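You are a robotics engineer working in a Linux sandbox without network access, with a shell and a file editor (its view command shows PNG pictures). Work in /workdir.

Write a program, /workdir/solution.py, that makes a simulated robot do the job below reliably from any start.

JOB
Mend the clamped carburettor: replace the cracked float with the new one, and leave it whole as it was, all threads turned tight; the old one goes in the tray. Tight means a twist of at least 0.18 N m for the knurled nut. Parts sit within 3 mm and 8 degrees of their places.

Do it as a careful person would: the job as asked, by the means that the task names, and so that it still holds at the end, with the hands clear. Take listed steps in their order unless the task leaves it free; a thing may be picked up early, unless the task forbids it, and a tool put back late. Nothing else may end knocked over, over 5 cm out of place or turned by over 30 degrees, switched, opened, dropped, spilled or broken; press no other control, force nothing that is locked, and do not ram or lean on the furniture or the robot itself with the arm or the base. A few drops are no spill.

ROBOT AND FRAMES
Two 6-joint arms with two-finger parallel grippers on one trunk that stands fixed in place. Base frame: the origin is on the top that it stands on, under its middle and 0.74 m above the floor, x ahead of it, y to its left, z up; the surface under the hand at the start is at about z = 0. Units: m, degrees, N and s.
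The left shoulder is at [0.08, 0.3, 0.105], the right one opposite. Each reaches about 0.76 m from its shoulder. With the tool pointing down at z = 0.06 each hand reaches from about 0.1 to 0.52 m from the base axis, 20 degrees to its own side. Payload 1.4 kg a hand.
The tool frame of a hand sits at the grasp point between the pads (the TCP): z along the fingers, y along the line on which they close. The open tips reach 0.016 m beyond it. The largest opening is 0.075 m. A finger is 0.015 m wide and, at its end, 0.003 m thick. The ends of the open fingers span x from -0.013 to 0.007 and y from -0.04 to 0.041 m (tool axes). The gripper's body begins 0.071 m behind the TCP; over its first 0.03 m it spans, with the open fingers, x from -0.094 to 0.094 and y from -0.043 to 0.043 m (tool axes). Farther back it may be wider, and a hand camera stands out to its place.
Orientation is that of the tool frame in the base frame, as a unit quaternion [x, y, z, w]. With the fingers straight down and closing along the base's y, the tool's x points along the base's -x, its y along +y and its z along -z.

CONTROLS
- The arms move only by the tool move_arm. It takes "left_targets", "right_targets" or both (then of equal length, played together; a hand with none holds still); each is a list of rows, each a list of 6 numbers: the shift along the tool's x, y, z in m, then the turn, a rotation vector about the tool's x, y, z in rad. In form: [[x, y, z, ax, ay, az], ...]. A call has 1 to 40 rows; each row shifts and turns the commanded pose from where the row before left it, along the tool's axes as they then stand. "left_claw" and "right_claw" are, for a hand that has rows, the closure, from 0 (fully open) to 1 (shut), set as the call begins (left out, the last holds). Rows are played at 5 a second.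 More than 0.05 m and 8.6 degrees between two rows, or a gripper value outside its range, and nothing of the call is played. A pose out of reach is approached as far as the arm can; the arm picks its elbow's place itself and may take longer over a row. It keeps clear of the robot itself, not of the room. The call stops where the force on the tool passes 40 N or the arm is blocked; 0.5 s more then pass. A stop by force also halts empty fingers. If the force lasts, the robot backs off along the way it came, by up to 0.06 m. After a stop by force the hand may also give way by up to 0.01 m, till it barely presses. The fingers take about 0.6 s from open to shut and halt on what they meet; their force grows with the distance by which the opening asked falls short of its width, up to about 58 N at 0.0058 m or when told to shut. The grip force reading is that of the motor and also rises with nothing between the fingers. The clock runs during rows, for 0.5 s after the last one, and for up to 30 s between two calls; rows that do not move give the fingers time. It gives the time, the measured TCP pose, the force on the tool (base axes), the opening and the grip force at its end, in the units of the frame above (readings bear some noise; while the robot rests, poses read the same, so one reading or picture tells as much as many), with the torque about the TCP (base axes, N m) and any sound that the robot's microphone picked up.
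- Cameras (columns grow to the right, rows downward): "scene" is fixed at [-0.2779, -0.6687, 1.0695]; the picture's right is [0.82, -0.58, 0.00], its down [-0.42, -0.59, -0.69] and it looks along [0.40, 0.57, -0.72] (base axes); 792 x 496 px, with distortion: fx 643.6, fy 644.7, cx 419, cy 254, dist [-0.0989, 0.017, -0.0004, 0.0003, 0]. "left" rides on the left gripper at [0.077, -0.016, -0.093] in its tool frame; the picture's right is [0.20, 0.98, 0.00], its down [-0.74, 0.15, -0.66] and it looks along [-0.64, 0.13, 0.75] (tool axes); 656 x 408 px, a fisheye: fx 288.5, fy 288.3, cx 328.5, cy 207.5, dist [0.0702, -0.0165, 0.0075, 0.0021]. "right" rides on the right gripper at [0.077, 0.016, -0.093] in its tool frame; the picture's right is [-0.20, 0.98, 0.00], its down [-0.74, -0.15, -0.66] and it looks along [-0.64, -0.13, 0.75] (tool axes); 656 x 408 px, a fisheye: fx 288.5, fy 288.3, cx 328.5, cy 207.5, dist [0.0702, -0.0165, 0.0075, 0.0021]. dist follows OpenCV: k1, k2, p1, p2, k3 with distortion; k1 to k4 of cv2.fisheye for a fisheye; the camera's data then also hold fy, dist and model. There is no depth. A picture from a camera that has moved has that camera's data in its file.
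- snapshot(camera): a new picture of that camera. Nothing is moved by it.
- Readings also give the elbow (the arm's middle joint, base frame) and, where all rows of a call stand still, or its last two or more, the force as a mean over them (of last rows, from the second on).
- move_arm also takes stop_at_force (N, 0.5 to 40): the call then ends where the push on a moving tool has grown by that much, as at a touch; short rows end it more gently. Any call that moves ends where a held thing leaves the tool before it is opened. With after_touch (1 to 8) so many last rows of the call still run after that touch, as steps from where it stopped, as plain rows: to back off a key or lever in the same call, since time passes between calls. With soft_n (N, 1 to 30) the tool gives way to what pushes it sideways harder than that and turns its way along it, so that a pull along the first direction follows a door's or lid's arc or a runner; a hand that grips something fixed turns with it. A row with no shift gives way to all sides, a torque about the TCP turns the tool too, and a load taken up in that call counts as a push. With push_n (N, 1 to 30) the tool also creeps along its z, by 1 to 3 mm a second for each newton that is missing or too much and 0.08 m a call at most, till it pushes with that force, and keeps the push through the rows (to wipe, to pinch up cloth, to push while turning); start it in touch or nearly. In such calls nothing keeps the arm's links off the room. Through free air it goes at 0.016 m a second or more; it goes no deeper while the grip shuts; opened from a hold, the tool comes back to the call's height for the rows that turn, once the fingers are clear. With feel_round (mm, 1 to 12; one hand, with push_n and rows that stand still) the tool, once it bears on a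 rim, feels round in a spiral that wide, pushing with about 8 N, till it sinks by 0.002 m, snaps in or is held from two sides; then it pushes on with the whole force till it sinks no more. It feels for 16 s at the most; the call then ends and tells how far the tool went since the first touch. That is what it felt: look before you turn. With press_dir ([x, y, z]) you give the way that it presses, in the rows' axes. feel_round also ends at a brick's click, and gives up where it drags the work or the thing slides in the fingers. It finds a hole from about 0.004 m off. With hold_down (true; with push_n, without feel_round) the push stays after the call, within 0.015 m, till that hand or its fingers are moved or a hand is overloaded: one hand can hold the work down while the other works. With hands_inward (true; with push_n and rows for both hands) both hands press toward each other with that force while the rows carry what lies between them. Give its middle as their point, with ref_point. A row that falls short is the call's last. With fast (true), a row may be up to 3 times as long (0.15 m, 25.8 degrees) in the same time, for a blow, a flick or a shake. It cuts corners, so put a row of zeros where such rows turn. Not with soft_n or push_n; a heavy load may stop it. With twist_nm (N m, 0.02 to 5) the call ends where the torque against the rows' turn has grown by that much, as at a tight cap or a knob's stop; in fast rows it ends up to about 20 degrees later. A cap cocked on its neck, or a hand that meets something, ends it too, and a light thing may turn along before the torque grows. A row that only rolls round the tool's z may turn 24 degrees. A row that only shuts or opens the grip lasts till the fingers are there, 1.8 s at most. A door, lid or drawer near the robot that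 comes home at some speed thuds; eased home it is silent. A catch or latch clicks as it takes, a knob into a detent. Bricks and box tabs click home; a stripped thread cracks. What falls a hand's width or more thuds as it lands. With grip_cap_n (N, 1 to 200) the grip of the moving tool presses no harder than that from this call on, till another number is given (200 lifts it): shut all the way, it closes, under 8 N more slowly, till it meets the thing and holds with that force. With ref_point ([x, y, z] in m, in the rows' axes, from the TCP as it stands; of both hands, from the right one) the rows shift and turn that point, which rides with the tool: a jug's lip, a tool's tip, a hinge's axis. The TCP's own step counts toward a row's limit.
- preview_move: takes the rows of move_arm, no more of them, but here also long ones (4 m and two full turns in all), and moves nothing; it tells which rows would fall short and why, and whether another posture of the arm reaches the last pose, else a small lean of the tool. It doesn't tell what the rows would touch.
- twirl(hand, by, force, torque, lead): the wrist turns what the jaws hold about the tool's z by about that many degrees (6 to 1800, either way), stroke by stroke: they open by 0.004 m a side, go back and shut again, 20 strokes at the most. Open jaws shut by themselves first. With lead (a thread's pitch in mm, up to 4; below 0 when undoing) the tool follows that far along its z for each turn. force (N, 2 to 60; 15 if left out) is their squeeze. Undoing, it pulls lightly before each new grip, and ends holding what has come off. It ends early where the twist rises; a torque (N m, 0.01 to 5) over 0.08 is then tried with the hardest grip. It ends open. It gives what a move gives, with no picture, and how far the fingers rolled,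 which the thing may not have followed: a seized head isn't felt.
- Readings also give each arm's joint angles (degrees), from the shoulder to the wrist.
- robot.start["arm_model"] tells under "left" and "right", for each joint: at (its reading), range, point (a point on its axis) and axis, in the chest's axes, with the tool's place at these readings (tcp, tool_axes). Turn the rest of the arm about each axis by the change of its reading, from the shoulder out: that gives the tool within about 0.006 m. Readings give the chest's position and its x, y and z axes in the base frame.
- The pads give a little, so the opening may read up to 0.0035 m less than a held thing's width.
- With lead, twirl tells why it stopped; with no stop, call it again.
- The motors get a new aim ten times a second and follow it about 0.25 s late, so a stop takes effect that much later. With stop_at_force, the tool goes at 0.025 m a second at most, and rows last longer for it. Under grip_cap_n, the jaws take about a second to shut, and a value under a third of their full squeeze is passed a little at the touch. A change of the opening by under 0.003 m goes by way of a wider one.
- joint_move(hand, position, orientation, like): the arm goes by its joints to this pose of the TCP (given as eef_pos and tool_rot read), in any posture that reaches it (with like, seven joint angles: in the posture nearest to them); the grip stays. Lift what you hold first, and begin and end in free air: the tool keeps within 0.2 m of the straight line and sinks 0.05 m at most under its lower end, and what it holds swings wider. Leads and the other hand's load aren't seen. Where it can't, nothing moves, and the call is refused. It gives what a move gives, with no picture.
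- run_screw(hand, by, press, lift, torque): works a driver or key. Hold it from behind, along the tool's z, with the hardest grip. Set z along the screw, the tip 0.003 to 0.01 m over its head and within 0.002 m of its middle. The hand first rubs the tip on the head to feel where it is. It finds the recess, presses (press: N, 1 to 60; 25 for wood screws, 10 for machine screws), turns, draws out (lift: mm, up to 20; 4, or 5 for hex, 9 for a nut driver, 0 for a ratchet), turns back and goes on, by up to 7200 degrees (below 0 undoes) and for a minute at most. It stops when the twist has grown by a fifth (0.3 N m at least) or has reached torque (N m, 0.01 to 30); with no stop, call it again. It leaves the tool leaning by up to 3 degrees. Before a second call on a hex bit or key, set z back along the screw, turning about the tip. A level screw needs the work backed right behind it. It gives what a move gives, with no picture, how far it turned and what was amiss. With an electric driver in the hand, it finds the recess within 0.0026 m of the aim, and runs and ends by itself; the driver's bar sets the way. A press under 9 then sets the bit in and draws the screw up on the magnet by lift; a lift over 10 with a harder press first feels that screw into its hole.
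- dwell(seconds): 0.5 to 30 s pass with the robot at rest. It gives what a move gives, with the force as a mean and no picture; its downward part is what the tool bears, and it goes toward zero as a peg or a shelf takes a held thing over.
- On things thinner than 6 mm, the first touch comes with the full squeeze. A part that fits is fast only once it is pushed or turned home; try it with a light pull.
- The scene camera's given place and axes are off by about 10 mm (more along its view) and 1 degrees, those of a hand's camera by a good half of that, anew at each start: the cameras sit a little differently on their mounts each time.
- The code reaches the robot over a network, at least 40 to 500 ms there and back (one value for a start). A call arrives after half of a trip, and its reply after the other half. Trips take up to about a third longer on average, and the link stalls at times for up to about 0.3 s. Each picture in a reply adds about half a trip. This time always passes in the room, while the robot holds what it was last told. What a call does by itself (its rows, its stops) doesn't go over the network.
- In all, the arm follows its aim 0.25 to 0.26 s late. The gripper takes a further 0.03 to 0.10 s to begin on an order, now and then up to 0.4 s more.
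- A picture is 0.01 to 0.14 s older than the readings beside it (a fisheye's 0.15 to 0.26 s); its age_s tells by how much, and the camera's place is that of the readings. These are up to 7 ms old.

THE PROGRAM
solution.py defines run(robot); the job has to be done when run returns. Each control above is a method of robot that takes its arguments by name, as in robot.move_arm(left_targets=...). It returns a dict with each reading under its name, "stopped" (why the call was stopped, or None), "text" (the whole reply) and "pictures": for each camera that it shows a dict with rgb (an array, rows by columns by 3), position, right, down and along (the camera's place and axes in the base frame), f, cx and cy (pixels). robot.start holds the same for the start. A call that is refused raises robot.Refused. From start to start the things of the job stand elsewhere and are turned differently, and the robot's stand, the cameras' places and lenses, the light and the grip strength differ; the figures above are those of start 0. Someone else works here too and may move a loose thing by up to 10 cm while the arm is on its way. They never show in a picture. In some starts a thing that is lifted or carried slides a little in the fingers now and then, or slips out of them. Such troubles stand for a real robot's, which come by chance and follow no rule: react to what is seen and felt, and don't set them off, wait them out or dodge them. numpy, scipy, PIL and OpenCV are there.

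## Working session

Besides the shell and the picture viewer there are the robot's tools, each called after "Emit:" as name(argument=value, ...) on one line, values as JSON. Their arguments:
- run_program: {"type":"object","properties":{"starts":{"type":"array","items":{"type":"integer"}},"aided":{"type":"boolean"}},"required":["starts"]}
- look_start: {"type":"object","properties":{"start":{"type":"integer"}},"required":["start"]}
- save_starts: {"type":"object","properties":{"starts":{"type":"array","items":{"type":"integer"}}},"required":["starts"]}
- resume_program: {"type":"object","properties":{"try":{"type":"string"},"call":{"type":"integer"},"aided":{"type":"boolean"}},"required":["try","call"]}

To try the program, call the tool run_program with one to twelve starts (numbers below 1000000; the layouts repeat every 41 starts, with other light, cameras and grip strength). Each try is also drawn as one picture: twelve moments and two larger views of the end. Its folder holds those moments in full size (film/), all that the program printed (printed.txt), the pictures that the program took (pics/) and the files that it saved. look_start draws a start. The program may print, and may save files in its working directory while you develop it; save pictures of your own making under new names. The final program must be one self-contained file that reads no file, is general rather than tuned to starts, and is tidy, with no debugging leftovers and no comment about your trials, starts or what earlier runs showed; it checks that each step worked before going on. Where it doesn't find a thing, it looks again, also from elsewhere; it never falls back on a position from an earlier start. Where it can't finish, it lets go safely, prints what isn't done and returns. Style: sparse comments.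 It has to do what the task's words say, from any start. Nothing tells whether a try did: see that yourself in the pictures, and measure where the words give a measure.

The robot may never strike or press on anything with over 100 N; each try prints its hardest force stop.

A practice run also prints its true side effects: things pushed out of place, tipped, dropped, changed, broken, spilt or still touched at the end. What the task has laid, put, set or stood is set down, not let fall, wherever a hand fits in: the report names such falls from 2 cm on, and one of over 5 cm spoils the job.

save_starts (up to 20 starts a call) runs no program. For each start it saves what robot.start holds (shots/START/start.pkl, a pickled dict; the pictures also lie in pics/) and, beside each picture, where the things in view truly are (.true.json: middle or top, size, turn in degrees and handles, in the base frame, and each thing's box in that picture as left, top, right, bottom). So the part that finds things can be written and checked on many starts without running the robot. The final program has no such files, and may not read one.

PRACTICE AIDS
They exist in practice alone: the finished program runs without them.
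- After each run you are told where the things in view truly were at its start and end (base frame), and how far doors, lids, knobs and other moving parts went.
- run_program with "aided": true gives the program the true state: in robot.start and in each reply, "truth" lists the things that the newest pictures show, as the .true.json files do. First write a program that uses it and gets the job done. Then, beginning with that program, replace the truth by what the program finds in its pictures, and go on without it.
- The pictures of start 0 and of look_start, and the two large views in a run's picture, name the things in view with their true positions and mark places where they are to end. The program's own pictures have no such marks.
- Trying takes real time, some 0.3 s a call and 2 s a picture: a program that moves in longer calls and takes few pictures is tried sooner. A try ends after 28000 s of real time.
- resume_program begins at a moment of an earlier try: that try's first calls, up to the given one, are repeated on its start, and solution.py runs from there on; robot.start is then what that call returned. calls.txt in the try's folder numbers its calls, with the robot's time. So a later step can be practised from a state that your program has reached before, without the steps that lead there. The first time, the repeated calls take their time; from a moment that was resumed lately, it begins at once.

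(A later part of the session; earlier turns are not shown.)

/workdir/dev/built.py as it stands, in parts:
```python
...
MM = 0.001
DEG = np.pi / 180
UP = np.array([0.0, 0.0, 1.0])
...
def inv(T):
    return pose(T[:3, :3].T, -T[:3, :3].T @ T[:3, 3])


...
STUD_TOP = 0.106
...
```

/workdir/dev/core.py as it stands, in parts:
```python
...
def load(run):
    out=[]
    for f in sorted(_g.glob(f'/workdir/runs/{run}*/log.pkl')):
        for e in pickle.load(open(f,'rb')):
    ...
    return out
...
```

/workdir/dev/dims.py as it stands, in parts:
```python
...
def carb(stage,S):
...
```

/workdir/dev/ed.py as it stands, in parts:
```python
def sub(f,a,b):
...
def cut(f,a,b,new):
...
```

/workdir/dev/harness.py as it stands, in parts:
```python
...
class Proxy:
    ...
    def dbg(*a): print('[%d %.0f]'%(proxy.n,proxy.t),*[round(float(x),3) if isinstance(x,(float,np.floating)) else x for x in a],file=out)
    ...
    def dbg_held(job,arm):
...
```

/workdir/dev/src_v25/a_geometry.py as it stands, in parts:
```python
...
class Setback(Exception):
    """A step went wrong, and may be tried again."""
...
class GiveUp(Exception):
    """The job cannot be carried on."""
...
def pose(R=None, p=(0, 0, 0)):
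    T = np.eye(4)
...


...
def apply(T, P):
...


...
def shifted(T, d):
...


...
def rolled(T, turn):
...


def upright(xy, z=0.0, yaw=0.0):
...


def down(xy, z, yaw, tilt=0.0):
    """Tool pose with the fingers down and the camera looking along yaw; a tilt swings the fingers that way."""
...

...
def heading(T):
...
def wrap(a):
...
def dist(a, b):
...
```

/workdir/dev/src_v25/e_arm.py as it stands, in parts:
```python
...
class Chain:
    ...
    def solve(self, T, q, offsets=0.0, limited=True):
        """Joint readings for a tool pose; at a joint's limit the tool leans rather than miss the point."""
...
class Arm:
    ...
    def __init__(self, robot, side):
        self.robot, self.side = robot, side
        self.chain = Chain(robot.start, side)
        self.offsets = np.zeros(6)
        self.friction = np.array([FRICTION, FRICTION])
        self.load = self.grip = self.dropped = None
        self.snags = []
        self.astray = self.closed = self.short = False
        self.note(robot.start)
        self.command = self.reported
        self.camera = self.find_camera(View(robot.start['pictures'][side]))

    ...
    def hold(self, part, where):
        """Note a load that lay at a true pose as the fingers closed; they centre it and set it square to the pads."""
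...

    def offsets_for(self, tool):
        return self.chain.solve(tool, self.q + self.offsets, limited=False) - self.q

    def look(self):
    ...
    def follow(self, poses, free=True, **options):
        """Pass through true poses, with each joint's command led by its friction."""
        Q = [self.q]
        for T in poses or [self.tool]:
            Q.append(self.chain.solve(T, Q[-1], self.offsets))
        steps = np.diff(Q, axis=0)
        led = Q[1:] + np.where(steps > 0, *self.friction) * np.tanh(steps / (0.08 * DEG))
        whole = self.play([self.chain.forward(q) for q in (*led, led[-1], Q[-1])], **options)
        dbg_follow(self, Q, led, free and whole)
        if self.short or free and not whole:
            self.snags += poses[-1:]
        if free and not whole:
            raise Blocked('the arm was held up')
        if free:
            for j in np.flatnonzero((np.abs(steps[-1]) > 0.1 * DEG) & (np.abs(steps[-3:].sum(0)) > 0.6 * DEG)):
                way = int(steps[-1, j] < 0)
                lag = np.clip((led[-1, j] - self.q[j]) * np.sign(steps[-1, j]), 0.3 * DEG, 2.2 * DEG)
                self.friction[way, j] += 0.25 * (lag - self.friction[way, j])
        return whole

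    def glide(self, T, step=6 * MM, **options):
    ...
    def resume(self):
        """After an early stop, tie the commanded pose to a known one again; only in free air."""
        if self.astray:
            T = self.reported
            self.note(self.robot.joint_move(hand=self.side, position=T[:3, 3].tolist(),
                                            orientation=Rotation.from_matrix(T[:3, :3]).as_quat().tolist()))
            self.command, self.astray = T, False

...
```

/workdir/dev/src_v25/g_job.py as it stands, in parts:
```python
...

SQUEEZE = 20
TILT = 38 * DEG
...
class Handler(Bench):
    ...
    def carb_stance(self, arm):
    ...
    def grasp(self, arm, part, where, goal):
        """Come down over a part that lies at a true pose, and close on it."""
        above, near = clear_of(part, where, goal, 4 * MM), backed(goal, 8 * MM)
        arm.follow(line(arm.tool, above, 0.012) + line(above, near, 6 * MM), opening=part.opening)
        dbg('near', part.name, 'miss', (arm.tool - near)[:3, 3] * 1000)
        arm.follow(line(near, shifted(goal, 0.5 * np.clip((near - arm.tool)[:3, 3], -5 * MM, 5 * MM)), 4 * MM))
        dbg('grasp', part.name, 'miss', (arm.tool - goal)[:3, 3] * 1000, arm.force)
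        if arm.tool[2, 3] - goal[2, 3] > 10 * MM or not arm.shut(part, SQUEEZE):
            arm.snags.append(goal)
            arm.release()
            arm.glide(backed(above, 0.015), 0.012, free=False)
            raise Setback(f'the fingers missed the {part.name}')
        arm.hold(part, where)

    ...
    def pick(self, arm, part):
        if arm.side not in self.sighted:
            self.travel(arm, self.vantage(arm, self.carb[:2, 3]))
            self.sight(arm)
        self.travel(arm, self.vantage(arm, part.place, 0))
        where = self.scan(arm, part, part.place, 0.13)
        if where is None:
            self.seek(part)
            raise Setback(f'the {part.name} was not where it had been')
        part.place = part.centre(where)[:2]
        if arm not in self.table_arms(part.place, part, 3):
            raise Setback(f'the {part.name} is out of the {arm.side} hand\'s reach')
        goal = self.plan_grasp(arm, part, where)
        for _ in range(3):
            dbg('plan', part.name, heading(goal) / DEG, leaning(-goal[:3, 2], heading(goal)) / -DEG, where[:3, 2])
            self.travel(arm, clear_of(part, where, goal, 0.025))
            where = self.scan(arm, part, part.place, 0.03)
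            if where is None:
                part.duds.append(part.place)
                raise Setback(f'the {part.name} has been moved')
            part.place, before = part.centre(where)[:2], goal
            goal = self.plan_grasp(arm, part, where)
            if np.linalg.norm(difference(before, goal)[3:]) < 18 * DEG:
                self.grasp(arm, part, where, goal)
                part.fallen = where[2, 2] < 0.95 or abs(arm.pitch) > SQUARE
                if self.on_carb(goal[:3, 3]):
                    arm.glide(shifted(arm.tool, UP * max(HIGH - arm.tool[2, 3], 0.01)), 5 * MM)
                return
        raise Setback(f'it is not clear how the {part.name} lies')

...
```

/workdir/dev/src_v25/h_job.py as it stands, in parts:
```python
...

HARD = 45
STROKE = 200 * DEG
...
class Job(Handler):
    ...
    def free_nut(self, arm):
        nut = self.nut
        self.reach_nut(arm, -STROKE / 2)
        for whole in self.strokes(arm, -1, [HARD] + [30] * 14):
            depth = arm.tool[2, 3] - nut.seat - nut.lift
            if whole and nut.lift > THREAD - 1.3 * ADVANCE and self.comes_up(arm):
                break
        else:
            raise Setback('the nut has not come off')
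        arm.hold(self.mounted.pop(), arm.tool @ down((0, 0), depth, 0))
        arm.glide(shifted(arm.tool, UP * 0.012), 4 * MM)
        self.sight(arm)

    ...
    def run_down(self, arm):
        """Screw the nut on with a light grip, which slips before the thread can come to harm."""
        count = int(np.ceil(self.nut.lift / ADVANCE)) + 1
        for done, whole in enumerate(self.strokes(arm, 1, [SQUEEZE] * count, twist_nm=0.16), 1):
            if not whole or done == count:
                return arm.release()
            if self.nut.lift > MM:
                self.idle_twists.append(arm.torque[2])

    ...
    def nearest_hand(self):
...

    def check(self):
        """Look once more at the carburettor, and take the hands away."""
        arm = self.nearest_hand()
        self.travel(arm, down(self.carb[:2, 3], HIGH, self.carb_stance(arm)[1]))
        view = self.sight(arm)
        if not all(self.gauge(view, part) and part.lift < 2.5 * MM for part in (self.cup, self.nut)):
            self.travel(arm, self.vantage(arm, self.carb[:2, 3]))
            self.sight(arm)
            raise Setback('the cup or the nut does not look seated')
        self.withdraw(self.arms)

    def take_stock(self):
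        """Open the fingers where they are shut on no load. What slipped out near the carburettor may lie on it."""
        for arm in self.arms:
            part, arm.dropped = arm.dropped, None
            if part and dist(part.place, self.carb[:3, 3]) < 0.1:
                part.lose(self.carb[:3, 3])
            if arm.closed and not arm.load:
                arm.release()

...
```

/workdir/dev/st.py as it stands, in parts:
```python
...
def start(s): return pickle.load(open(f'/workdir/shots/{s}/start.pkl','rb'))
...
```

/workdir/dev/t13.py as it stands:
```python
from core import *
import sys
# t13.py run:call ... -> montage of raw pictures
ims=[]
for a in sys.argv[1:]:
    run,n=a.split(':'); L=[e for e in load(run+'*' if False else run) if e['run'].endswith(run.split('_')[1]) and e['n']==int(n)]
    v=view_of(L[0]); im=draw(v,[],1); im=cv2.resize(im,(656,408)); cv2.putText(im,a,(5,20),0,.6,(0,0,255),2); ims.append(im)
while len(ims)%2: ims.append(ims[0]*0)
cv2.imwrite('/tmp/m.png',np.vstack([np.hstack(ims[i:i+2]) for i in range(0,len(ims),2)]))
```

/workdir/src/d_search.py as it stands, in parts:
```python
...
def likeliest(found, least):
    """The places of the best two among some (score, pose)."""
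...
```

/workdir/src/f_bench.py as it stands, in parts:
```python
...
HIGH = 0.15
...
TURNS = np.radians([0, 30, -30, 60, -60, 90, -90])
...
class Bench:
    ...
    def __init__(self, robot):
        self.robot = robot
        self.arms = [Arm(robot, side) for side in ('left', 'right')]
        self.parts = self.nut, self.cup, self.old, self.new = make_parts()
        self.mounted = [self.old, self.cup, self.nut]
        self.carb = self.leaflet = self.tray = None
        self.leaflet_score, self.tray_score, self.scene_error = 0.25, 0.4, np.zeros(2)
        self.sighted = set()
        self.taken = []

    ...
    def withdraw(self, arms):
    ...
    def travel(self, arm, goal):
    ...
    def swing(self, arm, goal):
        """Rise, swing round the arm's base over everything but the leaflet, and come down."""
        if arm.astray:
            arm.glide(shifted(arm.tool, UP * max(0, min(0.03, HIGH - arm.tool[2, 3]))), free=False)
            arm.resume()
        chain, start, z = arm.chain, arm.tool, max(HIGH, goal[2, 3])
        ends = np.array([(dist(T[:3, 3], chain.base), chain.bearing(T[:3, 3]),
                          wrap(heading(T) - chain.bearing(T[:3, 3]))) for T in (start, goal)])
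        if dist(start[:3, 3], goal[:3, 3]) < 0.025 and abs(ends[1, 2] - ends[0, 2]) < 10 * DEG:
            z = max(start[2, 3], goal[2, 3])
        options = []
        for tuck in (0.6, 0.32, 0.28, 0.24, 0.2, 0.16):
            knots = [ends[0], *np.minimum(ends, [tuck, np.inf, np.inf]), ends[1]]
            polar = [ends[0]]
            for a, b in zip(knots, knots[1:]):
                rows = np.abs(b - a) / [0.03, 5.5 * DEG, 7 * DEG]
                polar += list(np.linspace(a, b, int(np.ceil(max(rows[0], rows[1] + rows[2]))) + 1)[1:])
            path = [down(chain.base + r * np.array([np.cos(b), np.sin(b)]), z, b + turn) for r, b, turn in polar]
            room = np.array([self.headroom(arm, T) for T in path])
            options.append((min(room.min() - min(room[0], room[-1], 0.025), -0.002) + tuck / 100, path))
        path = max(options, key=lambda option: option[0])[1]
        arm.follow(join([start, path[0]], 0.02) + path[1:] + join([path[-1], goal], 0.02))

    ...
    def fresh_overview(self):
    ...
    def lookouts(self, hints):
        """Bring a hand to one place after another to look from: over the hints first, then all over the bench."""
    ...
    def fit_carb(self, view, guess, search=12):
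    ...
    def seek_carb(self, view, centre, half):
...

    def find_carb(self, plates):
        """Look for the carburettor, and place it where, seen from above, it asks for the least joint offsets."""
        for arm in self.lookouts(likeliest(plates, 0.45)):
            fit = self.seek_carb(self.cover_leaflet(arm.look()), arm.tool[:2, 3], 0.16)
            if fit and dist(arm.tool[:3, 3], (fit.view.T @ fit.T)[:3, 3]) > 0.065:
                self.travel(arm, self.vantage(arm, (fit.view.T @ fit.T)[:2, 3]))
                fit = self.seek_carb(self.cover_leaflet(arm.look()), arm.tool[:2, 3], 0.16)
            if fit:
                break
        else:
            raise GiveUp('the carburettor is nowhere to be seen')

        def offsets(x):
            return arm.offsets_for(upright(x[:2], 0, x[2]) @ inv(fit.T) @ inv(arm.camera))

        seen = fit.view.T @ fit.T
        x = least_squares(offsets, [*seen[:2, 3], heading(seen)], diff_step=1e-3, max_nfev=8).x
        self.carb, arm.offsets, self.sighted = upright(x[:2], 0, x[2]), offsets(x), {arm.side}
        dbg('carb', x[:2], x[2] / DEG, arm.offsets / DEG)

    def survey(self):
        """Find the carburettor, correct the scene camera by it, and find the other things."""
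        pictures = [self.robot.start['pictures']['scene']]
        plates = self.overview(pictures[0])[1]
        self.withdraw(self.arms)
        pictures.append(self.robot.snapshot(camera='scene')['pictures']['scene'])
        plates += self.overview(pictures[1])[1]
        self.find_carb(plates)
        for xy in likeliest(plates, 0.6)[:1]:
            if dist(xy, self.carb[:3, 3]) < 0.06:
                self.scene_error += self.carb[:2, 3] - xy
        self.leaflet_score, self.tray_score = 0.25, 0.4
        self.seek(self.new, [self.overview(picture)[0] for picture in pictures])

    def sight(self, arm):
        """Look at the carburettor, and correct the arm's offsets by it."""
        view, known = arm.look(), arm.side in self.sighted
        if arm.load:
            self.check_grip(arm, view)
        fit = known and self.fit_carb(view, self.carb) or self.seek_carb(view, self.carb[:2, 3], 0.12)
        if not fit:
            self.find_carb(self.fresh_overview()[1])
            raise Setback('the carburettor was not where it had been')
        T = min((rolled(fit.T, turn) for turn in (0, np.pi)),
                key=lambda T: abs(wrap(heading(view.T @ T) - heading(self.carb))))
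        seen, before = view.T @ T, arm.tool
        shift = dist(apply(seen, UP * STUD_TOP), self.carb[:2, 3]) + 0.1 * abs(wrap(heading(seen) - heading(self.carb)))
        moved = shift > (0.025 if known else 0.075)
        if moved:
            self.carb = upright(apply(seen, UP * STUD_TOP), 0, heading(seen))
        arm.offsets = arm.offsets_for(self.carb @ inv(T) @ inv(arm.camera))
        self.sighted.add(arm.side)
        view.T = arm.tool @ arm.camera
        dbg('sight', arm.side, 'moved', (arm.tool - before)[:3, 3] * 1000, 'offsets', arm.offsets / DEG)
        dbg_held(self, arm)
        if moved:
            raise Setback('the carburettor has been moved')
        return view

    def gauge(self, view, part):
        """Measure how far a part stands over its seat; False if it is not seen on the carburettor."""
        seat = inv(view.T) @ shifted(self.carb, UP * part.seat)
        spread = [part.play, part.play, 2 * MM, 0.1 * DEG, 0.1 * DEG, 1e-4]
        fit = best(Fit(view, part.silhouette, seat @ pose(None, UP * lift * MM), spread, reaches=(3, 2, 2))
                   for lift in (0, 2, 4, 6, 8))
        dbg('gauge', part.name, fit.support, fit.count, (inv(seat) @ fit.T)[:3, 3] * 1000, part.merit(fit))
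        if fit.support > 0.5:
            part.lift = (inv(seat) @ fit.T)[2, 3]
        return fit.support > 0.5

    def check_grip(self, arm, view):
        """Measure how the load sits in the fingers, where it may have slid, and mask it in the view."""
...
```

```bash
cd /workdir; awk '{c=substr($1,2)+0} c>=215' runs/025_start58/dbg.txt | grep -v -E 'perched' | sed 's/tray\[[^]]*\]//' | cut -c1-170; cd dev; python t13.py 025_start58:219 025_start58:221 025_start58:227 025_start58:229
```

```text
[215 556] tighten 59.833 0.435 0.065 -3.816
[217 559] >>> The nut took a twist of 0.44 N m.
[217 559] == checkpoint 7
[217 559] ===== check the work real 745
[219 562]   truth new[240, -11, 66] float[241, -11, 66] knurl[240, -12, 99] crack[184, -236, 4] 
[219 562] carb fit 3 0.79 [0.65 0.6  0.99] 366
[219 562] sight left moved [-1.69  2.75  0.04] offsets [ -1.31   8.49 -12.25   8.09   0.89  -5.42]
[219 562] gauge cup 0.688 141 [ 0.08 -0.1   0.4 ] 0.565
[219 562] gauge nut 0.494 77 [ 0.    0.   -0.54] 0.494
[221 564]   truth new[240, -11, 66] float[241, -11, 66] knurl[240, -12, 99] crack[184, -236, 4] 
[221 564] carb fit 3 0.59 [0.31 0.63 0.68] 271
[221 564] sight left moved [12.02 -2.55 -2.11] offsets [ -2.59  17.95 -23.84  17.29   1.25  -6.3 ]
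[221 564] >>> Trying again: the cup or the nut does not look seated.
[223 566]   truth new[240, -11, 66] float[241, -11, 66] knurl[240, -12, 99] crack[184, -236, 4] 
[223 566] carb fit 3 0.63 [0.27 0.46 0.96] 345
[223 566] sight left moved [-5.57 -3.66  8.63] offsets [ -2.44  14.36 -20.45  14.17  -0.65  -6.16]
[223 566] gauge cup 0.531 143 [ 0.04 -0.07  6.96] 0.367
[225 569]   truth new[240, -11, 66] float[241, -11, 66] knurl[240, -12, 99] crack[184, -236, 4] 
[225 569] carb fit 3 0.59 [0.31 0.81 0.61] 279
[225 569] plate 0.715 [ 0.25 -0.04] 90.0
[225 569] carb fit 3 0.66 [0.24 0.77 0.79] 271
[225 569] sight left moved [-7.3  19.08 -2.87] offsets [ -1.62   7.86 -11.44  10.03   2.22  -5.36]
[225 569] >>> Trying again: the cup or the nut does not look seated.
[227 572]   truth new[240, -11, 66] float[241, -11, 66] knurl[240, -12, 99] crack[184, -236, 4] 
[227 572] carb fit 3 0.33 [0.09 0.27 0.51] 385
[227 572] plate 0.701 [ 0.26 -0.  ] 90.0
[227 572] carb fit 3 0.68 [0.22 0.63 1.  ] 380
[227 572] sight left moved [  5.08 -18.38  -1.53] offsets [ -1.74  17.02 -26.97  17.09   0.16  -5.57]
[227 572] gauge cup 0.627 153 [ 0.06 -0.05  6.9 ] 0.498
[229 575]   truth new[240, -11, 66] float[241, -11, 66] knurl[240, -12, 99] crack[184, -236, 4] 
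[229 575] plate 0.755 [ 0.27 -0.05] -0.0
[229 575] carb fit 3 0.47 [0.21 0.47 0.59] 246
[229 575] carb fit 3 0.67 [0.16 0.92 0.78] 244
[229 575] sight left moved [ -0.31  -0.97 -16.38] offsets [ -0.89  18.09 -24.43  14.9    1.75  -4.71]
[229 575] >>> Trying again: the carburettor has been moved.
[231 578]   truth new[240, -11, 66] float[241, -11, 66] knurl[240, -12, 99] crack[184, -236, 4] 
[231 578] plate 0.714 [ 0.26 -0.02] 90.0
[231 578] carb fit 3 0.37 [0.05 0.27 0.62] 383
[231 578] carb fit 3 0.56 [0.15 0.77 0.58] 313
[231 578] plate 0.379 [ 0.24 -0.11] 75.0
[232 585] REPLY move_arm None {'left hand out of reach, approached as far as the arm can': "row 27 (row 27: the arm would meet the robot's body; short by 0.006 m and 2.0 
[232 585] >>> Trying again: the arm was held up.
[234 592]   truth new[240, -11, 66] float[241, -11, 66] knurl[240, -12, 99] crack[184, -236, 4] 
[234 592] plate 0.754 [ 0.26 -0.02] 90.0
[234 592] carb fit 3 0.73 [0.61 0.47 0.99] 413
[234 592] sight right moved [ 0.28 -0.02  1.9 ] offsets [-0.04 -2.78  2.65 -3.76  0.1  -0.02]
[234 592] >>> Trying again: the carburettor has been moved.
[236 595]   truth new[240, -11, 66] float[241, -11, 66] knurl[240, -12, 99] crack[184, -236, 4] 
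[236 595] carb fit 3 0.69 [0.23 0.82 0.79] 402
[236 595] sight right moved [ 6.1  -1.38  0.57] offsets [-1.87 -2.21  2.16 -3.94 -1.81 -1.68]
[236 595] gauge cup 0.822 152 [-0.05 -0.07  6.51] 0.71
[238 600]   truth new[240, -11, 66] float[241, -11, 66] knurl[240, -12, 99] crack[184, -236, 4] 
[238 600] carb fit 3 0.8 [0.93 0.48 0.99] 396
[238 600] sight right moved [-0.71  7.72 -2.55] offsets [-0.27  0.05 -0.07 -3.01 -0.15 -0.28]
[238 600] >>> Trying again: the cup or the nut does not look seated.
[240 604]   truth new[240, -11, 66] float[241, -11, 66] knurl[240, -12, 99] crack[184, -236, 4] 
[240 604] carb fit 3 0.72 [1.   0.29 0.98] 408
[240 604] sight right moved [ 1.11  2.37 -1.34] offsets [ 0.29  0.2   0.19 -3.84  1.04  0.4 ]
[240 604] gauge cup 0.57 149 [ 0.03 -0.07  0.69] 0.513
[240 604] gauge nut 0.928 83 [-0.    0.   -0.26] 0.928
[241 611] == checkpoint 8
[241 611] >>> FINISHED
```

View /tmp/m.png

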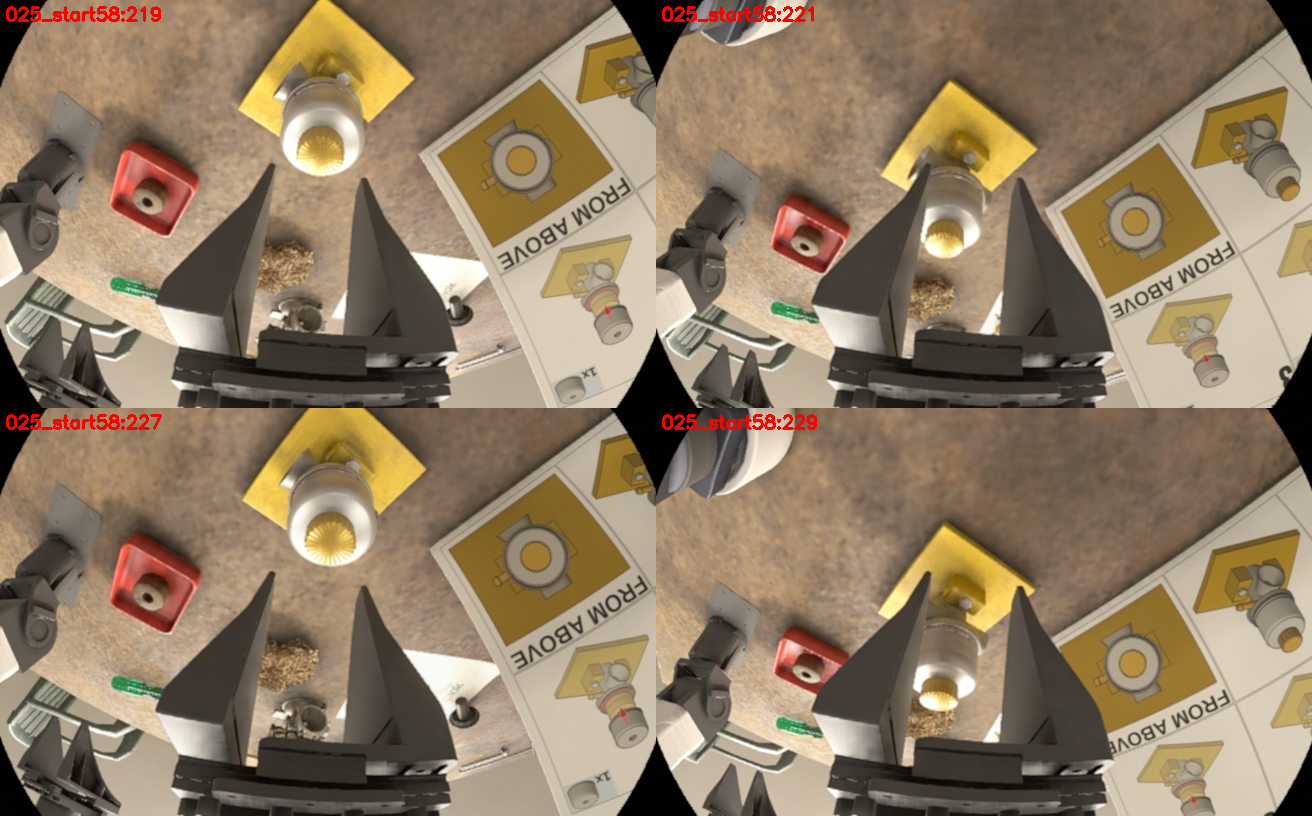

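```bash
cd /workdir; python - <<'E'
import pickle,numpy as np,glob
np.set_printoptions(precision=1,suppress=True,linewidth=170)
F=pickle.load(open('runs/025_start10/follows.pkl','rb'))
for f in F:
    if 48<=f['n']<=87 and f['side']=='left': print(f['n'],len(f['Q']),'goal',np.degrees(f['Q'][-1]),'err',np.degrees(f['q']-f['Q'][-1]),f['force'],f['load'])
print()
for g in sorted(glob.glob('runs/02[345]*/follows.pkl')):
    F=pickle.load(open(g,'rb')); E=np.array([np.degrees(np.abs(f['q']-f['Q'][-1])).max() for f in F if f['ok']])
    print(g.split('/')[1],np.percentile(E,[50,90,100]),end=' | ')
E
echo; grep -E 'REPLY|>>>' runs/025_start10/dbg.txt | cut -c1-200 | head; grep -E 'sight|carb \[' runs/025_start58/dbg.txt | cut -c1-130 | head -22
```

```text
49 5 goal [52.6 13.3 87.9 76.4 86.7 89.1] err [ 0.1 -0.1  0.9 -0.6  0.1 -0.2] [-1.7  2.7 -1.7] None
50 5 goal [52.7 13.4 85.8 78.6 86.8 89. ] err [ 0.  -0.1  0.8 -0.6  0.   0. ] [-1.7  1.8 -2.1] nut
52 17 goal [ 66.4 -10.2 109.4  77.4  87.7  -0.2] err [ 0.3 -0.   0.2 -0.1 -0.   0.7] [-0.2  0.3 -0.6] nut
54 18 goal [ 66.3  -3.8 137.1  43.3  87.7  -0.3] err [ 0.4 -1.8 -2.   4.2 -0.   0.3] [-3.   1.1 16.4] nut
57 14 goal [59.7 23.9 68.9 83.8 87.7 -0.2] err [-0.  -0.  -0.2 -0.3  0.1 -0.4] [-0.2  0.   0.1] None
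59 8 goal [59.8 21.7 84.6 69.8 87.4 -0. ] err [-0.   0.7  0.1 -0.2  0.1  0.5] [ 0.1 -0.2 -0.7] None
60 3 goal [59.8 21.7 85.9 68.5 87.4 -0.1] err [-0.   0.6  0.5 -0.4  0.1  0.4] [ 0.6 -0.6  0.1] None
62 12 goal [59.8 23.  73.  80.9 87.4 -0. ] err [-0.1 -0.4  0.1 -0.1 -0.1  0.2] [-1.1  0.9 -1.6] cup
64 12 goal [  7.2 -14.3 113.6  76.7  87.8   0.5] err [ 0.4 -0.2  0.5  0.   0.3 -0.2] [ 0.1  0.6 -0.4] cup
66 18 goal [  7.2  -8.  141.9  42.8  87.8   0.5] err [ 0.1 -2.3 -2.9  6.1  0.2 -0.3] [-0.7 -0.4  2.7] cup
69 16 goal [-39.1 -18.9 117.2  77.8  87.8   0.5] err [-0.4 -0.  -4.   3.5  0.5  0. ] [-0.8 -1.5  0.7] None
87 17 goal [ 37.8  -3.2 103.4  75.8  87.8   0.5] err [-0.5  0.5 -5.   3.8 -0.5  0.9] [-0.2  0.  -0.6] None

023_start41 [0.6 0.9 1.2] | 023_start42 [0.6 1.  1.4] | 023_start43 [0.8 1.3 1.6] | 023_start44 [0.6 0.9 1.3] | 023_start45 [0.9 1.2 2.1] | 023_start46 [0.5 0.9 5.6] | 024_start43 [0.5 0.9 1.4] | 024_start47 [0.5 1.2 1.6] | 024_start48 [0.6 0.9 1.3] | 024_start49 [0.6 0.9 2.5] | 024_start50 [0.5 0.9 1.2] | 024_start51 [0.5 0.9 1.3] | 025_start10 [0.8 4.4 5. ] | 025_start35 [0.7 1.  1.1] | 025_start43 [0.7 1.1 2.7] | 025_start52 [0.6 1.  1.4] | 025_start53 [0.6 1.  1.4] | 025_start54 [0.6 1.1 1.6] | 025_start55 [0.5 0.9 1.1] | 025_start56 [0.6 1.  1.3] | 025_start57 [0.6 0.9 1.1] | 025_start58 [0.6 1.1 1.4] | 025_start59 [0.5 1.  4.6] | 025_start62 [0.8 0.9 1.2] | 
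[94 226] >>> Trying again: the fingers missed the new float.
[102 240] >>> Trying again: the fingers missed the new float.
[112 262] REPLY move_arm None {'left hand out of reach, approached as far as the arm can': 'row 12 (row 12: joint 4 at its end (1 is at the shoulder); short by 0.005 m and 2.0 degrees)'} widths 0.04 0
[112 262] >>> Trying again: the arm was held up.
[195 462] REPLY move_arm stopped in row 4 (left hand): the torque grew by the amount asked; the commanded pose is now the measured one {} widths 0.025 0.055
[210 483] >>> The nut took a twist of 0.34 N m.
[213 490] >>> FINISHED
[5 14] carb [ 0.25 -0.03] 92.245 [-0.    0.05 -0.37 -2.44 -0.31 -0.03]
[11 38] sight right moved [-2.9  -7.33 -0.41] offsets [-0.74 -2.89  3.4  -4.55 -0.78 -0.56]
[51 147] sight right moved [2.01 9.15 1.29] offsets [ 0.39 -0.04 -0.22 -3.    0.63  0.9 ]
[58 166] sight right moved [-2.69 -9.13  1.39] offsets [-0.36 -1.94  2.   -3.24  0.42 -0.02]
[63 177] sight right moved [ 1.32 -0.6  -0.24] offsets [-0.77 -1.8   1.94 -3.25  0.01 -0.36]
[72 201] sight right moved [-0.78  0.95  0.32] offsets [-0.52 -1.71  1.73 -3.14  0.1  -0.33]
[77 212] sight right moved [ 0.09 -0.23 -0.13] offsets [-0.59 -1.72  1.78 -3.15  0.04 -0.29]
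[89 245] sight left moved [22.   -1.76  1.69] offsets [ -1.41   8.45 -11.64   7.97   1.92  -5.61]
[98 263] sight left moved [-3.2  -1.92  2.72] offsets [ -1.37   8.16 -11.85   8.07   0.72  -5.6 ]
[106 278] sight left moved [ 1.07 -1.73  0.19] offsets [ -1.38   8.78 -12.94   8.45   0.7   -5.73]
[116 305] sight right moved [ 1.85  8.73 -4.99] offsets [ 0.67  1.13 -0.63 -2.69  1.98  1.3 ]
[118 307] sight right moved [-1.13 -1.44  1.98] offsets [ 0.33 -0.97  1.47 -4.35  1.07  0.42]
[126 325] sight right moved [-6.45 -5.64  3.48] offsets [ 0.13 -3.09  3.42 -4.46  0.38  0.15]
[136 356] sight left moved [ 1.9   3.8  -8.15] offsets [-2.01  7.37 -9.08  5.27  0.6  -6.76]
[143 378] sight left moved [ 1.77  3.18 -2.81] offsets [-3.28  5.91 -6.05  2.81 -1.09 -7.77]
[151 399] sight left moved [-1.39 -3.37  4.02] offsets [-2.05  7.49 -9.55  5.51  0.6  -6.59]
[189 514] sight left moved [-3.16 -3.85  5.18] offsets [ -1.48   9.62 -14.1    8.81   0.42  -5.83]
[219 562] sight left moved [-1.69  2.75  0.04] offsets [ -1.31   8.49 -12.25   8.09   0.89  -5.42]
[221 564] sight left moved [12.02 -2.55 -2.11] offsets [ -2.59  17.95 -23.84  17.29   1.25  -6.3 ]
[223 566] sight left moved [-5.57 -3.66  8.63] offsets [ -2.44  14.36 -20.45  14.17  -0.65  -6.16]
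[225 569] sight left moved [-7.3  19.08 -2.87] offsets [ -1.62   7.86 -11.44  10.03   2.22  -5.36]
[227 572] sight left moved [  5.08 -18.38  -1.53] offsets [ -1.74  17.02 -26.97  17.09   0.16  -5.57]
```

```bash
cd /workdir; cat /tmp/t33.log; python - <<'E'
import glob,re,numpy as np,collections
np.set_printoptions(precision=2,suppress=True,linewidth=170)
S=collections.defaultdict(list);C=collections.defaultdict(list)
for g in sorted(glob.glob('runs/02[0-5]*/dbg.txt')+glob.glob('runs/018*/dbg.txt')):
    last=None
    for l in open(g):
        m=re.match(r'\[(\d+) \d+\] gauge ([a-z ]+) ([\d.]+) (\d+) \[(.*)\]',l)
        if m: S[m[2]].append((float(m[3]),g.split('/')[1][1:].replace('start','')+':'+m[1]))
        m=re.match(r'\[(\d+) \d+\] carb fit (\d) ([\d.]+) \[(.*)\]',l)
        if m: last=(int(m[2]),float(m[3]),np.array(m[4].split(),float),g.split('/')[1][1:].replace('start','')+':'+m[1])
        if '] sight ' in l and last: C[last[0]].append(last[1:])
for k,v in S.items(): v.sort(); print(k,len(v),np.percentile([a for a,_ in v],[5,25,50]),v[:9])
for k,v in sorted(C.items()):
    A=np.array([a[1] for a in v]); print(k,len(v),'p2',np.percentile(A,2,0),'p10',np.percentile(A,10,0),'p50',np.percentile(A,50,0),[(a[2],a[1].tolist()) for a in sorted(v,key=lambda a:a[1][0])[:6]])
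import pickle
st=pickle.load(open(glob.glob('shots/*/start.pkl')[0],'rb')); print(st['arm_model']['left']['range'])
E
```

```text
208
nut 121 [0.7  0.8  0.85] [(0.494, '25_58:219'), (0.523, '24_51:16'), (0.575, '25_58:11'), (0.633, '18_15:237'), (0.654, '25_56:11'), (0.662, '25_58:151'), (0.702, '24_50:11'), (0.707, '25_53:9'), (0.714, '25_58:189')]
cup 94 [0.67 0.8  0.86] [(0.531, '25_58:223'), (0.57, '25_58:240'), (0.627, '25_58:227'), (0.65, '23_42:147'), (0.65, '25_58:58'), (0.681, '25_10:212'), (0.684, '18_18:195'), (0.688, '25_58:219'), (0.711, '21_61:210')]
cracked float 36 [0.72 0.81 0.83] [(0.673, '24_47:68'), (0.716, '18_2:66'), (0.716, '24_48:83'), (0.75, '25_54:70'), (0.75, '25_55:70'), (0.787, '25_58:72'), (0.8, '24_48:104'), (0.802, '25_55:77'), (0.809, '25_43:71')]
new float 31 [0.63 0.68 0.73] [(0.615, '18_21:102'), (0.625, '25_43:108'), (0.629, '18_8:97'), (0.643, '24_43:138'), (0.658, '18_3:118'), (0.661, '20_61:105'), (0.661, '24_48:168'), (0.679, '25_52:102'), (0.681, '21_61:101')]
0 71 p2 [0.12 0.72 0.83] p10 [0.41 0.8  0.91] p50 [0.71 1.   0.99] [('18_8:72', [0.0, 0.94, 0.99]), ('18_8:90', [0.05, 0.93, 0.99]), ('24_47:124', [0.22, 0.78, 0.99]), ('25_58:98', [0.22, 1.0, 1.0]), ('24_47:73', [0.26, 0.74, 0.95]), ('25_58:77', [0.33, 1.0, 0.96])]
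1 164 p2 [0.   0.84 0.89] p10 [0.   0.88 0.93] p50 [0.   1.   0.99] [('18_11:60', [0.0, 0.92, 1.0]), ('18_11:106', [0.0, 1.0, 1.0]), ('18_11:108', [0.0, 1.0, 0.99]), ('18_15:60', [0.0, 1.0, 0.98]), ('18_15:142', [0.0, 1.0, 0.99]), ('18_15:144', [0.0, 1.0, 0.98])]
2 147 p2 [0.   0.54 0.87] p10 [0.26 0.64 0.9 ] p50 [0.67 0.81 0.99] [('18_15:169', [0.0, 0.84, 0.99]), ('18_35:180', [0.0, 0.78, 0.99]), ('18_6:137', [0.0, 0.52, 0.92]), ('18_6:143', [0.0, 0.61, 0.92]), ('18_6:149', [0.0, 0.65, 0.91]), ('18_6:155', [0.0, 0.62, 0.92])]
3 129 p2 [0.24 0.47 0.79] p10 [0.54 0.52 0.91] p50 [0.92 0.73 0.99] [('25_58:229', [0.16, 0.92, 0.78]), ('25_58:227', [0.22, 0.63, 1.0]), ('25_58:236', [0.23, 0.82, 0.79]), ('25_58:225', [0.24, 0.77, 0.79]), ('25_58:223', [0.27, 0.46, 0.96]), ('25_55:182', [0.29, 0.86, 0.91])]
[[-148.0, 173.0], [-88.0, 118.0], [0.0, 0.0], [2.0, 175.0], [-88.0, 88.0], [2.0, 178.0], [-118.0, 118.0]]
```

```bash
cd /workdir/dev; cat t19.py; python t19.py 025_start58:11 025_start58:151 025_start58:189 025_start58:219 025_start58:227 025_start58:240 2>&1 | cut -c1-150 | tail -20
```

```text
from core import *
import sys
# overlay of carb + held fits: t19.py run:call ...
ims=[]; P={p.name:p for p in make_parts()}
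for a in sys.argv[1:]:
    run,n=a.split(':'); e=[e for e in load(run) if e['run']==run and e['n']==int(n)][0]
    v=view_of(e); items=[]
    if e['load']:
        part=P[e['load']]
        f=Fit(v,part.model,inv(e['camera'])@e['grip'],[4*MM,.5*MM,4*MM,.3*DEG,DEG,1e-4],9); items.append((fitpts(f),(0,255,0)))
        v.cover(v.hidden,f.T,part.solid,3)
    f=Fit(v,carburettor_model([P[n] for n in e['mounted']]),inv(v.T)@e['carb'],[.01]*3+[3*DEG]*3,12); items.append((fitpts(f),(0,0,255)))
    print(a,f.shares,e['truth'] and [(t['name'],t['centre'],t['tilt']) for t in e['truth'] if t['name'] in('clamped carburettor','knurled nut','float cup')])
    im=draw(v,items,3); im=around(im,fitpts(f),3,330); ims.append(im)
while len(ims)%2: ims.append(ims[0]*0)
cv2.imwrite('/tmp/m.png',np.vstack([np.hstack(ims[i:i+2]) for i in range(0,len(ims),2)]))
025_start58:11 [np.float64(0.7530864197530864), np.float64(0.937984496124031), np.float64(0.9053254437869822)] [('clamped carburettor', [0.24, -0.012,
025_start58:151 [np.float64(0.15584415584415584), np.float64(0.819672131147541), np.float64(0.7894736842105263)] [('clamped carburettor', [0.24, -0.01
025_start58:189 [np.float64(0.8701298701298701), np.float64(0.5163934426229508), np.float64(0.970873786407767)] [('clamped carburettor', [0.24, -0.012
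025_start58:219 [np.float64(0.6363636363636364), np.float64(0.49166666666666664), np.float64(0.9940119760479041)] [('clamped carburettor', [0.24, -0.0
025_start58:227 [np.float64(0.0375), np.float64(0.2222222222222222), np.float64(0.5031446540880503)] [('clamped carburettor', [0.24, -0.012, 0.053], 0
025_start58:240 [np.float64(0.9518072289156626), np.float64(0.8091603053435115), np.float64(0.898876404494382)] [('clamped carburettor', [0.24, -0.012
```

View /tmp/m.png

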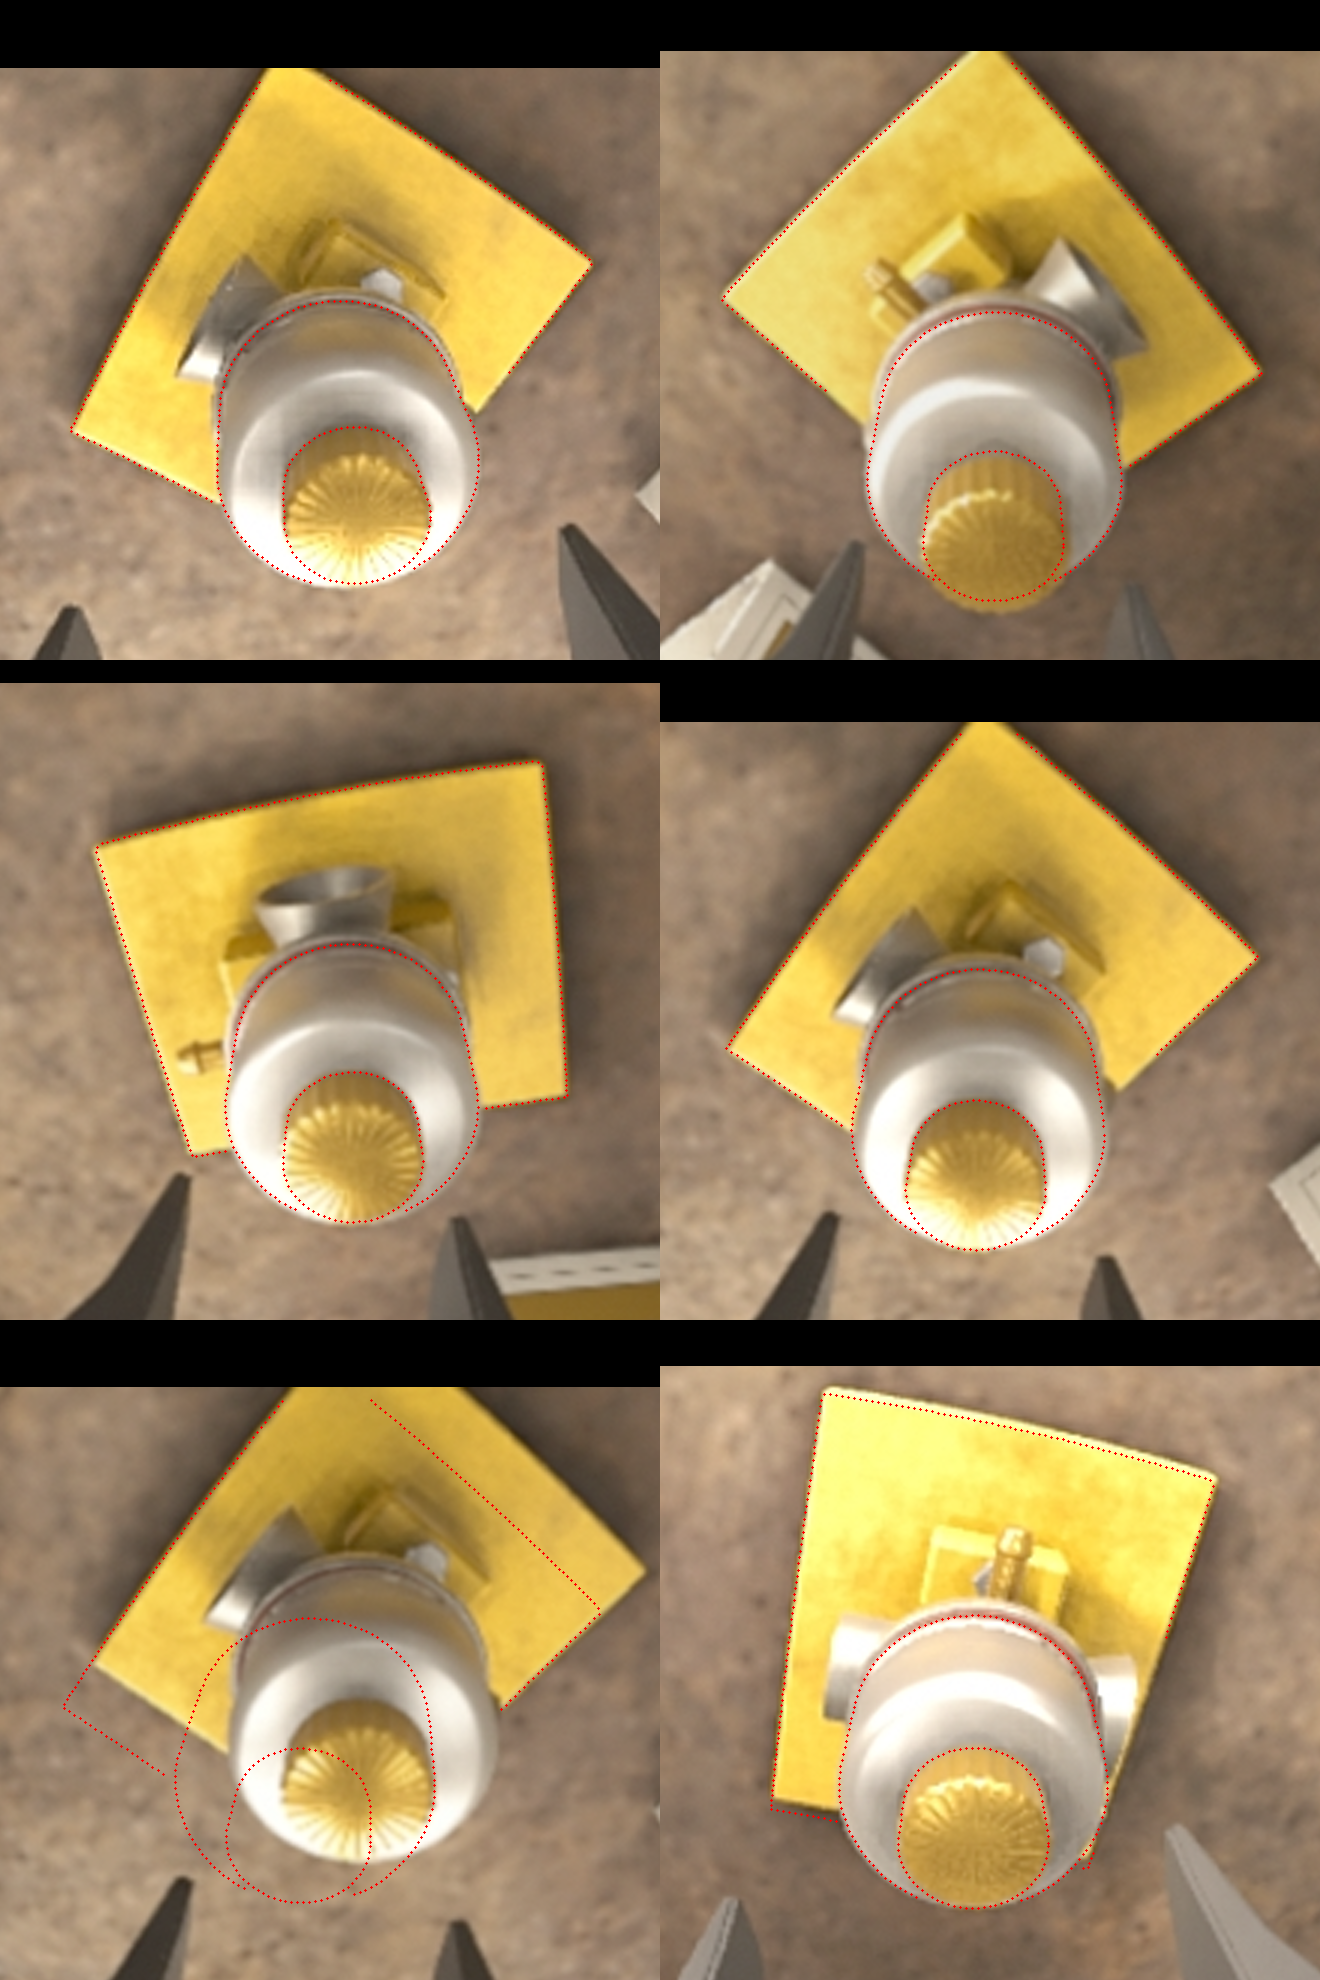

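```bash
cd /workdir/dev; python - <<'E'
from ed import *
# resync when the arm stays far off its command
sub('e_arm.py','''        if free:
            for j in''','''        if free and np.abs(self.q - Q[-1]).max() > 2.8 * DEG:
            self.astray = True
        elif free:
            for j in''')
sub('e_arm.py','''        """After an early stop, tie the commanded pose to a known one again; only in free air."""''','''        """Tie the commanded pose to a known one again where it is in doubt; only in free air."""''')
sub('e_arm.py','''    def offsets_for(self, tool):
        return self.chain.solve(tool, self.q + self.offsets, limited=False) - self.q
''','''    def offsets_for(self, carb):
        """Joint offsets with which the last sighting of the carburettor fits this pose of it."""
        q, tool = self.sighting
        return self.chain.solve(carb @ tool, q, limited=False) - q

    def register(self, T):
        """Note that the camera sees the carburettor at this pose."""
        self.sighting = self.q, inv(self.camera @ T)
''')
sub('e_arm.py','self.load = self.grip = self.dropped = None','self.load = self.grip = self.dropped = self.sighting = None')
sub('f_bench.py','''        self.sighted = set()
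''','')
cut('f_bench.py','''    def find_carb(self, plates):''','''        for arm in self.lookouts(likeliest(plates''','''    def place_carb(self, near):
        """Put the carburettor where the arms' sightings of it ask for the least joint offsets."""
        arms = [arm for arm in self.arms if arm.sighting]
        x = least_squares(lambda x: np.concatenate([arm.offsets_for(upright(x[:2], 0, x[2])) for arm in arms]),
                          [*near[:2, 3], heading(near)], diff_step=1e-3, max_nfev=8).x
        self.carb = upright(x[:2], 0, x[2])
        for arm in arms:
            arm.offsets = arm.offsets_for(self.carb)
        dbg('carb', x[:2] * 1000, x[2] / DEG, *[arm.offsets / DEG for arm in arms])

    def find_carb(self, plates):
''')
cut('f_bench.py','''
        def offsets(x):''','    def survey','''        for other in self.arms:
            other.sighting = None
        arm.register(fit.T)
        self.place_carb(fit.view.T @ fit.T)

''')
cut('f_bench.py','''        view, known = arm.look(), arm.side''','    def gauge','''        view, known = arm.look(), arm.sighting is not None
        if arm.load:
            self.check_grip(arm, view)
        fit = known and self.fit_carb(view, self.carb) or self.seek_carb(view, self.carb[:2, 3], 0.12)
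        if not fit:
            self.find_carb(self.fresh_overview()[1])
            raise Setback('the carburettor was not where it had been')
        T = min((rolled(fit.T, turn) for turn in (0, np.pi)),
                key=lambda T: abs(wrap(heading(view.T @ T) - heading(self.carb))))
        seen = view.T @ T
        dbg('sight', arm.side, 'off by', (apply(seen, UP * STUD_TOP) - apply(self.carb, UP * STUD_TOP)) * 1000)
        shift = dist(apply(seen, UP * STUD_TOP), self.carb[:2, 3]) + 0.1 * abs(wrap(heading(seen) - heading(self.carb)))
        moved = shift > (0.025 if known else 0.075)
        for other in self.arms if moved else ():
            other.sighting = None
        arm.register(T)
        if moved or not known:
            self.place_carb(seen)
        arm.offsets = arm.offsets_for(self.carb)
        view.T = arm.tool @ arm.camera
        dbg('offsets', arm.offsets / DEG)
        dbg_held(self, arm)
        if moved:
            raise Setback('the carburettor has been moved')
        return view

''')
sub('g_job.py','if arm.side not in self.sighted:','if arm.sighting is None:')
cut('h_job.py','    def check(self):','    def take_stock','''    def check(self):
        """Look once more at the nut, and take the hands away."""
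        arm = self.nearest_hand()
        for turn in TURNS[:3]:
            self.travel(arm, down(self.carb[:2, 3], HIGH, self.carb_stance(arm)[1] + turn))
            if self.gauge(self.sight(arm), self.nut) and self.nut.lift < 2.5 * MM:
                return self.withdraw(self.arms)
        raise GiveUp('the nut does not look seated')

''')
sub('g_job.py','''        dbg('grasp', part.name''','''        if arm.tool[2, 3] < goal[2, 3] - 3 * MM:
            arm.glide(goal, 2 * MM)
        dbg('grasp', part.name''')
sub('g_job.py','SQUEEZE = 20','SQUEEZE = 40')
sub('h_job.py','HARD = 45','LIGHT, HARD = 20, 45')
sub('h_job.py','[SQUEEZE] * count','[LIGHT] * count')
sub('h_job.py','''        arm.hold(self.mounted.pop(), arm.tool @ down((0, 0), depth, 0))
        arm.glide(shifted(arm.tool, UP * 0.012), 4 * MM)''','''        arm.hold(self.mounted.pop(), arm.tool @ down((0, 0), depth, 0))
        arm.glide(shifted(arm.tool, UP * 0.012), 4 * MM, opening=0, grip_cap_n=SQUEEZE)''')
sub('f_bench.py','''        chain, start, z = arm.chain, arm.tool, max(HIGH, goal[2, 3])
''','''        chain, start, z = arm.chain, arm.tool, max(HIGH, goal[2, 3])
        if arm.load:
            z = max(z, STUD_TOP + 0.016 + apply(arm.grip, arm.load.solid)[:, 2].max())
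''')
E
grep -n "sighted" ../src/*.py harness.py; sleep 240; cat /tmp/t33.log; ls -la /tmp/R3.pkl; pgrep -f t33 | wc -l
```

```text
208
3ls: cannot access '/tmp/R3.pkl': No such file or directory
```

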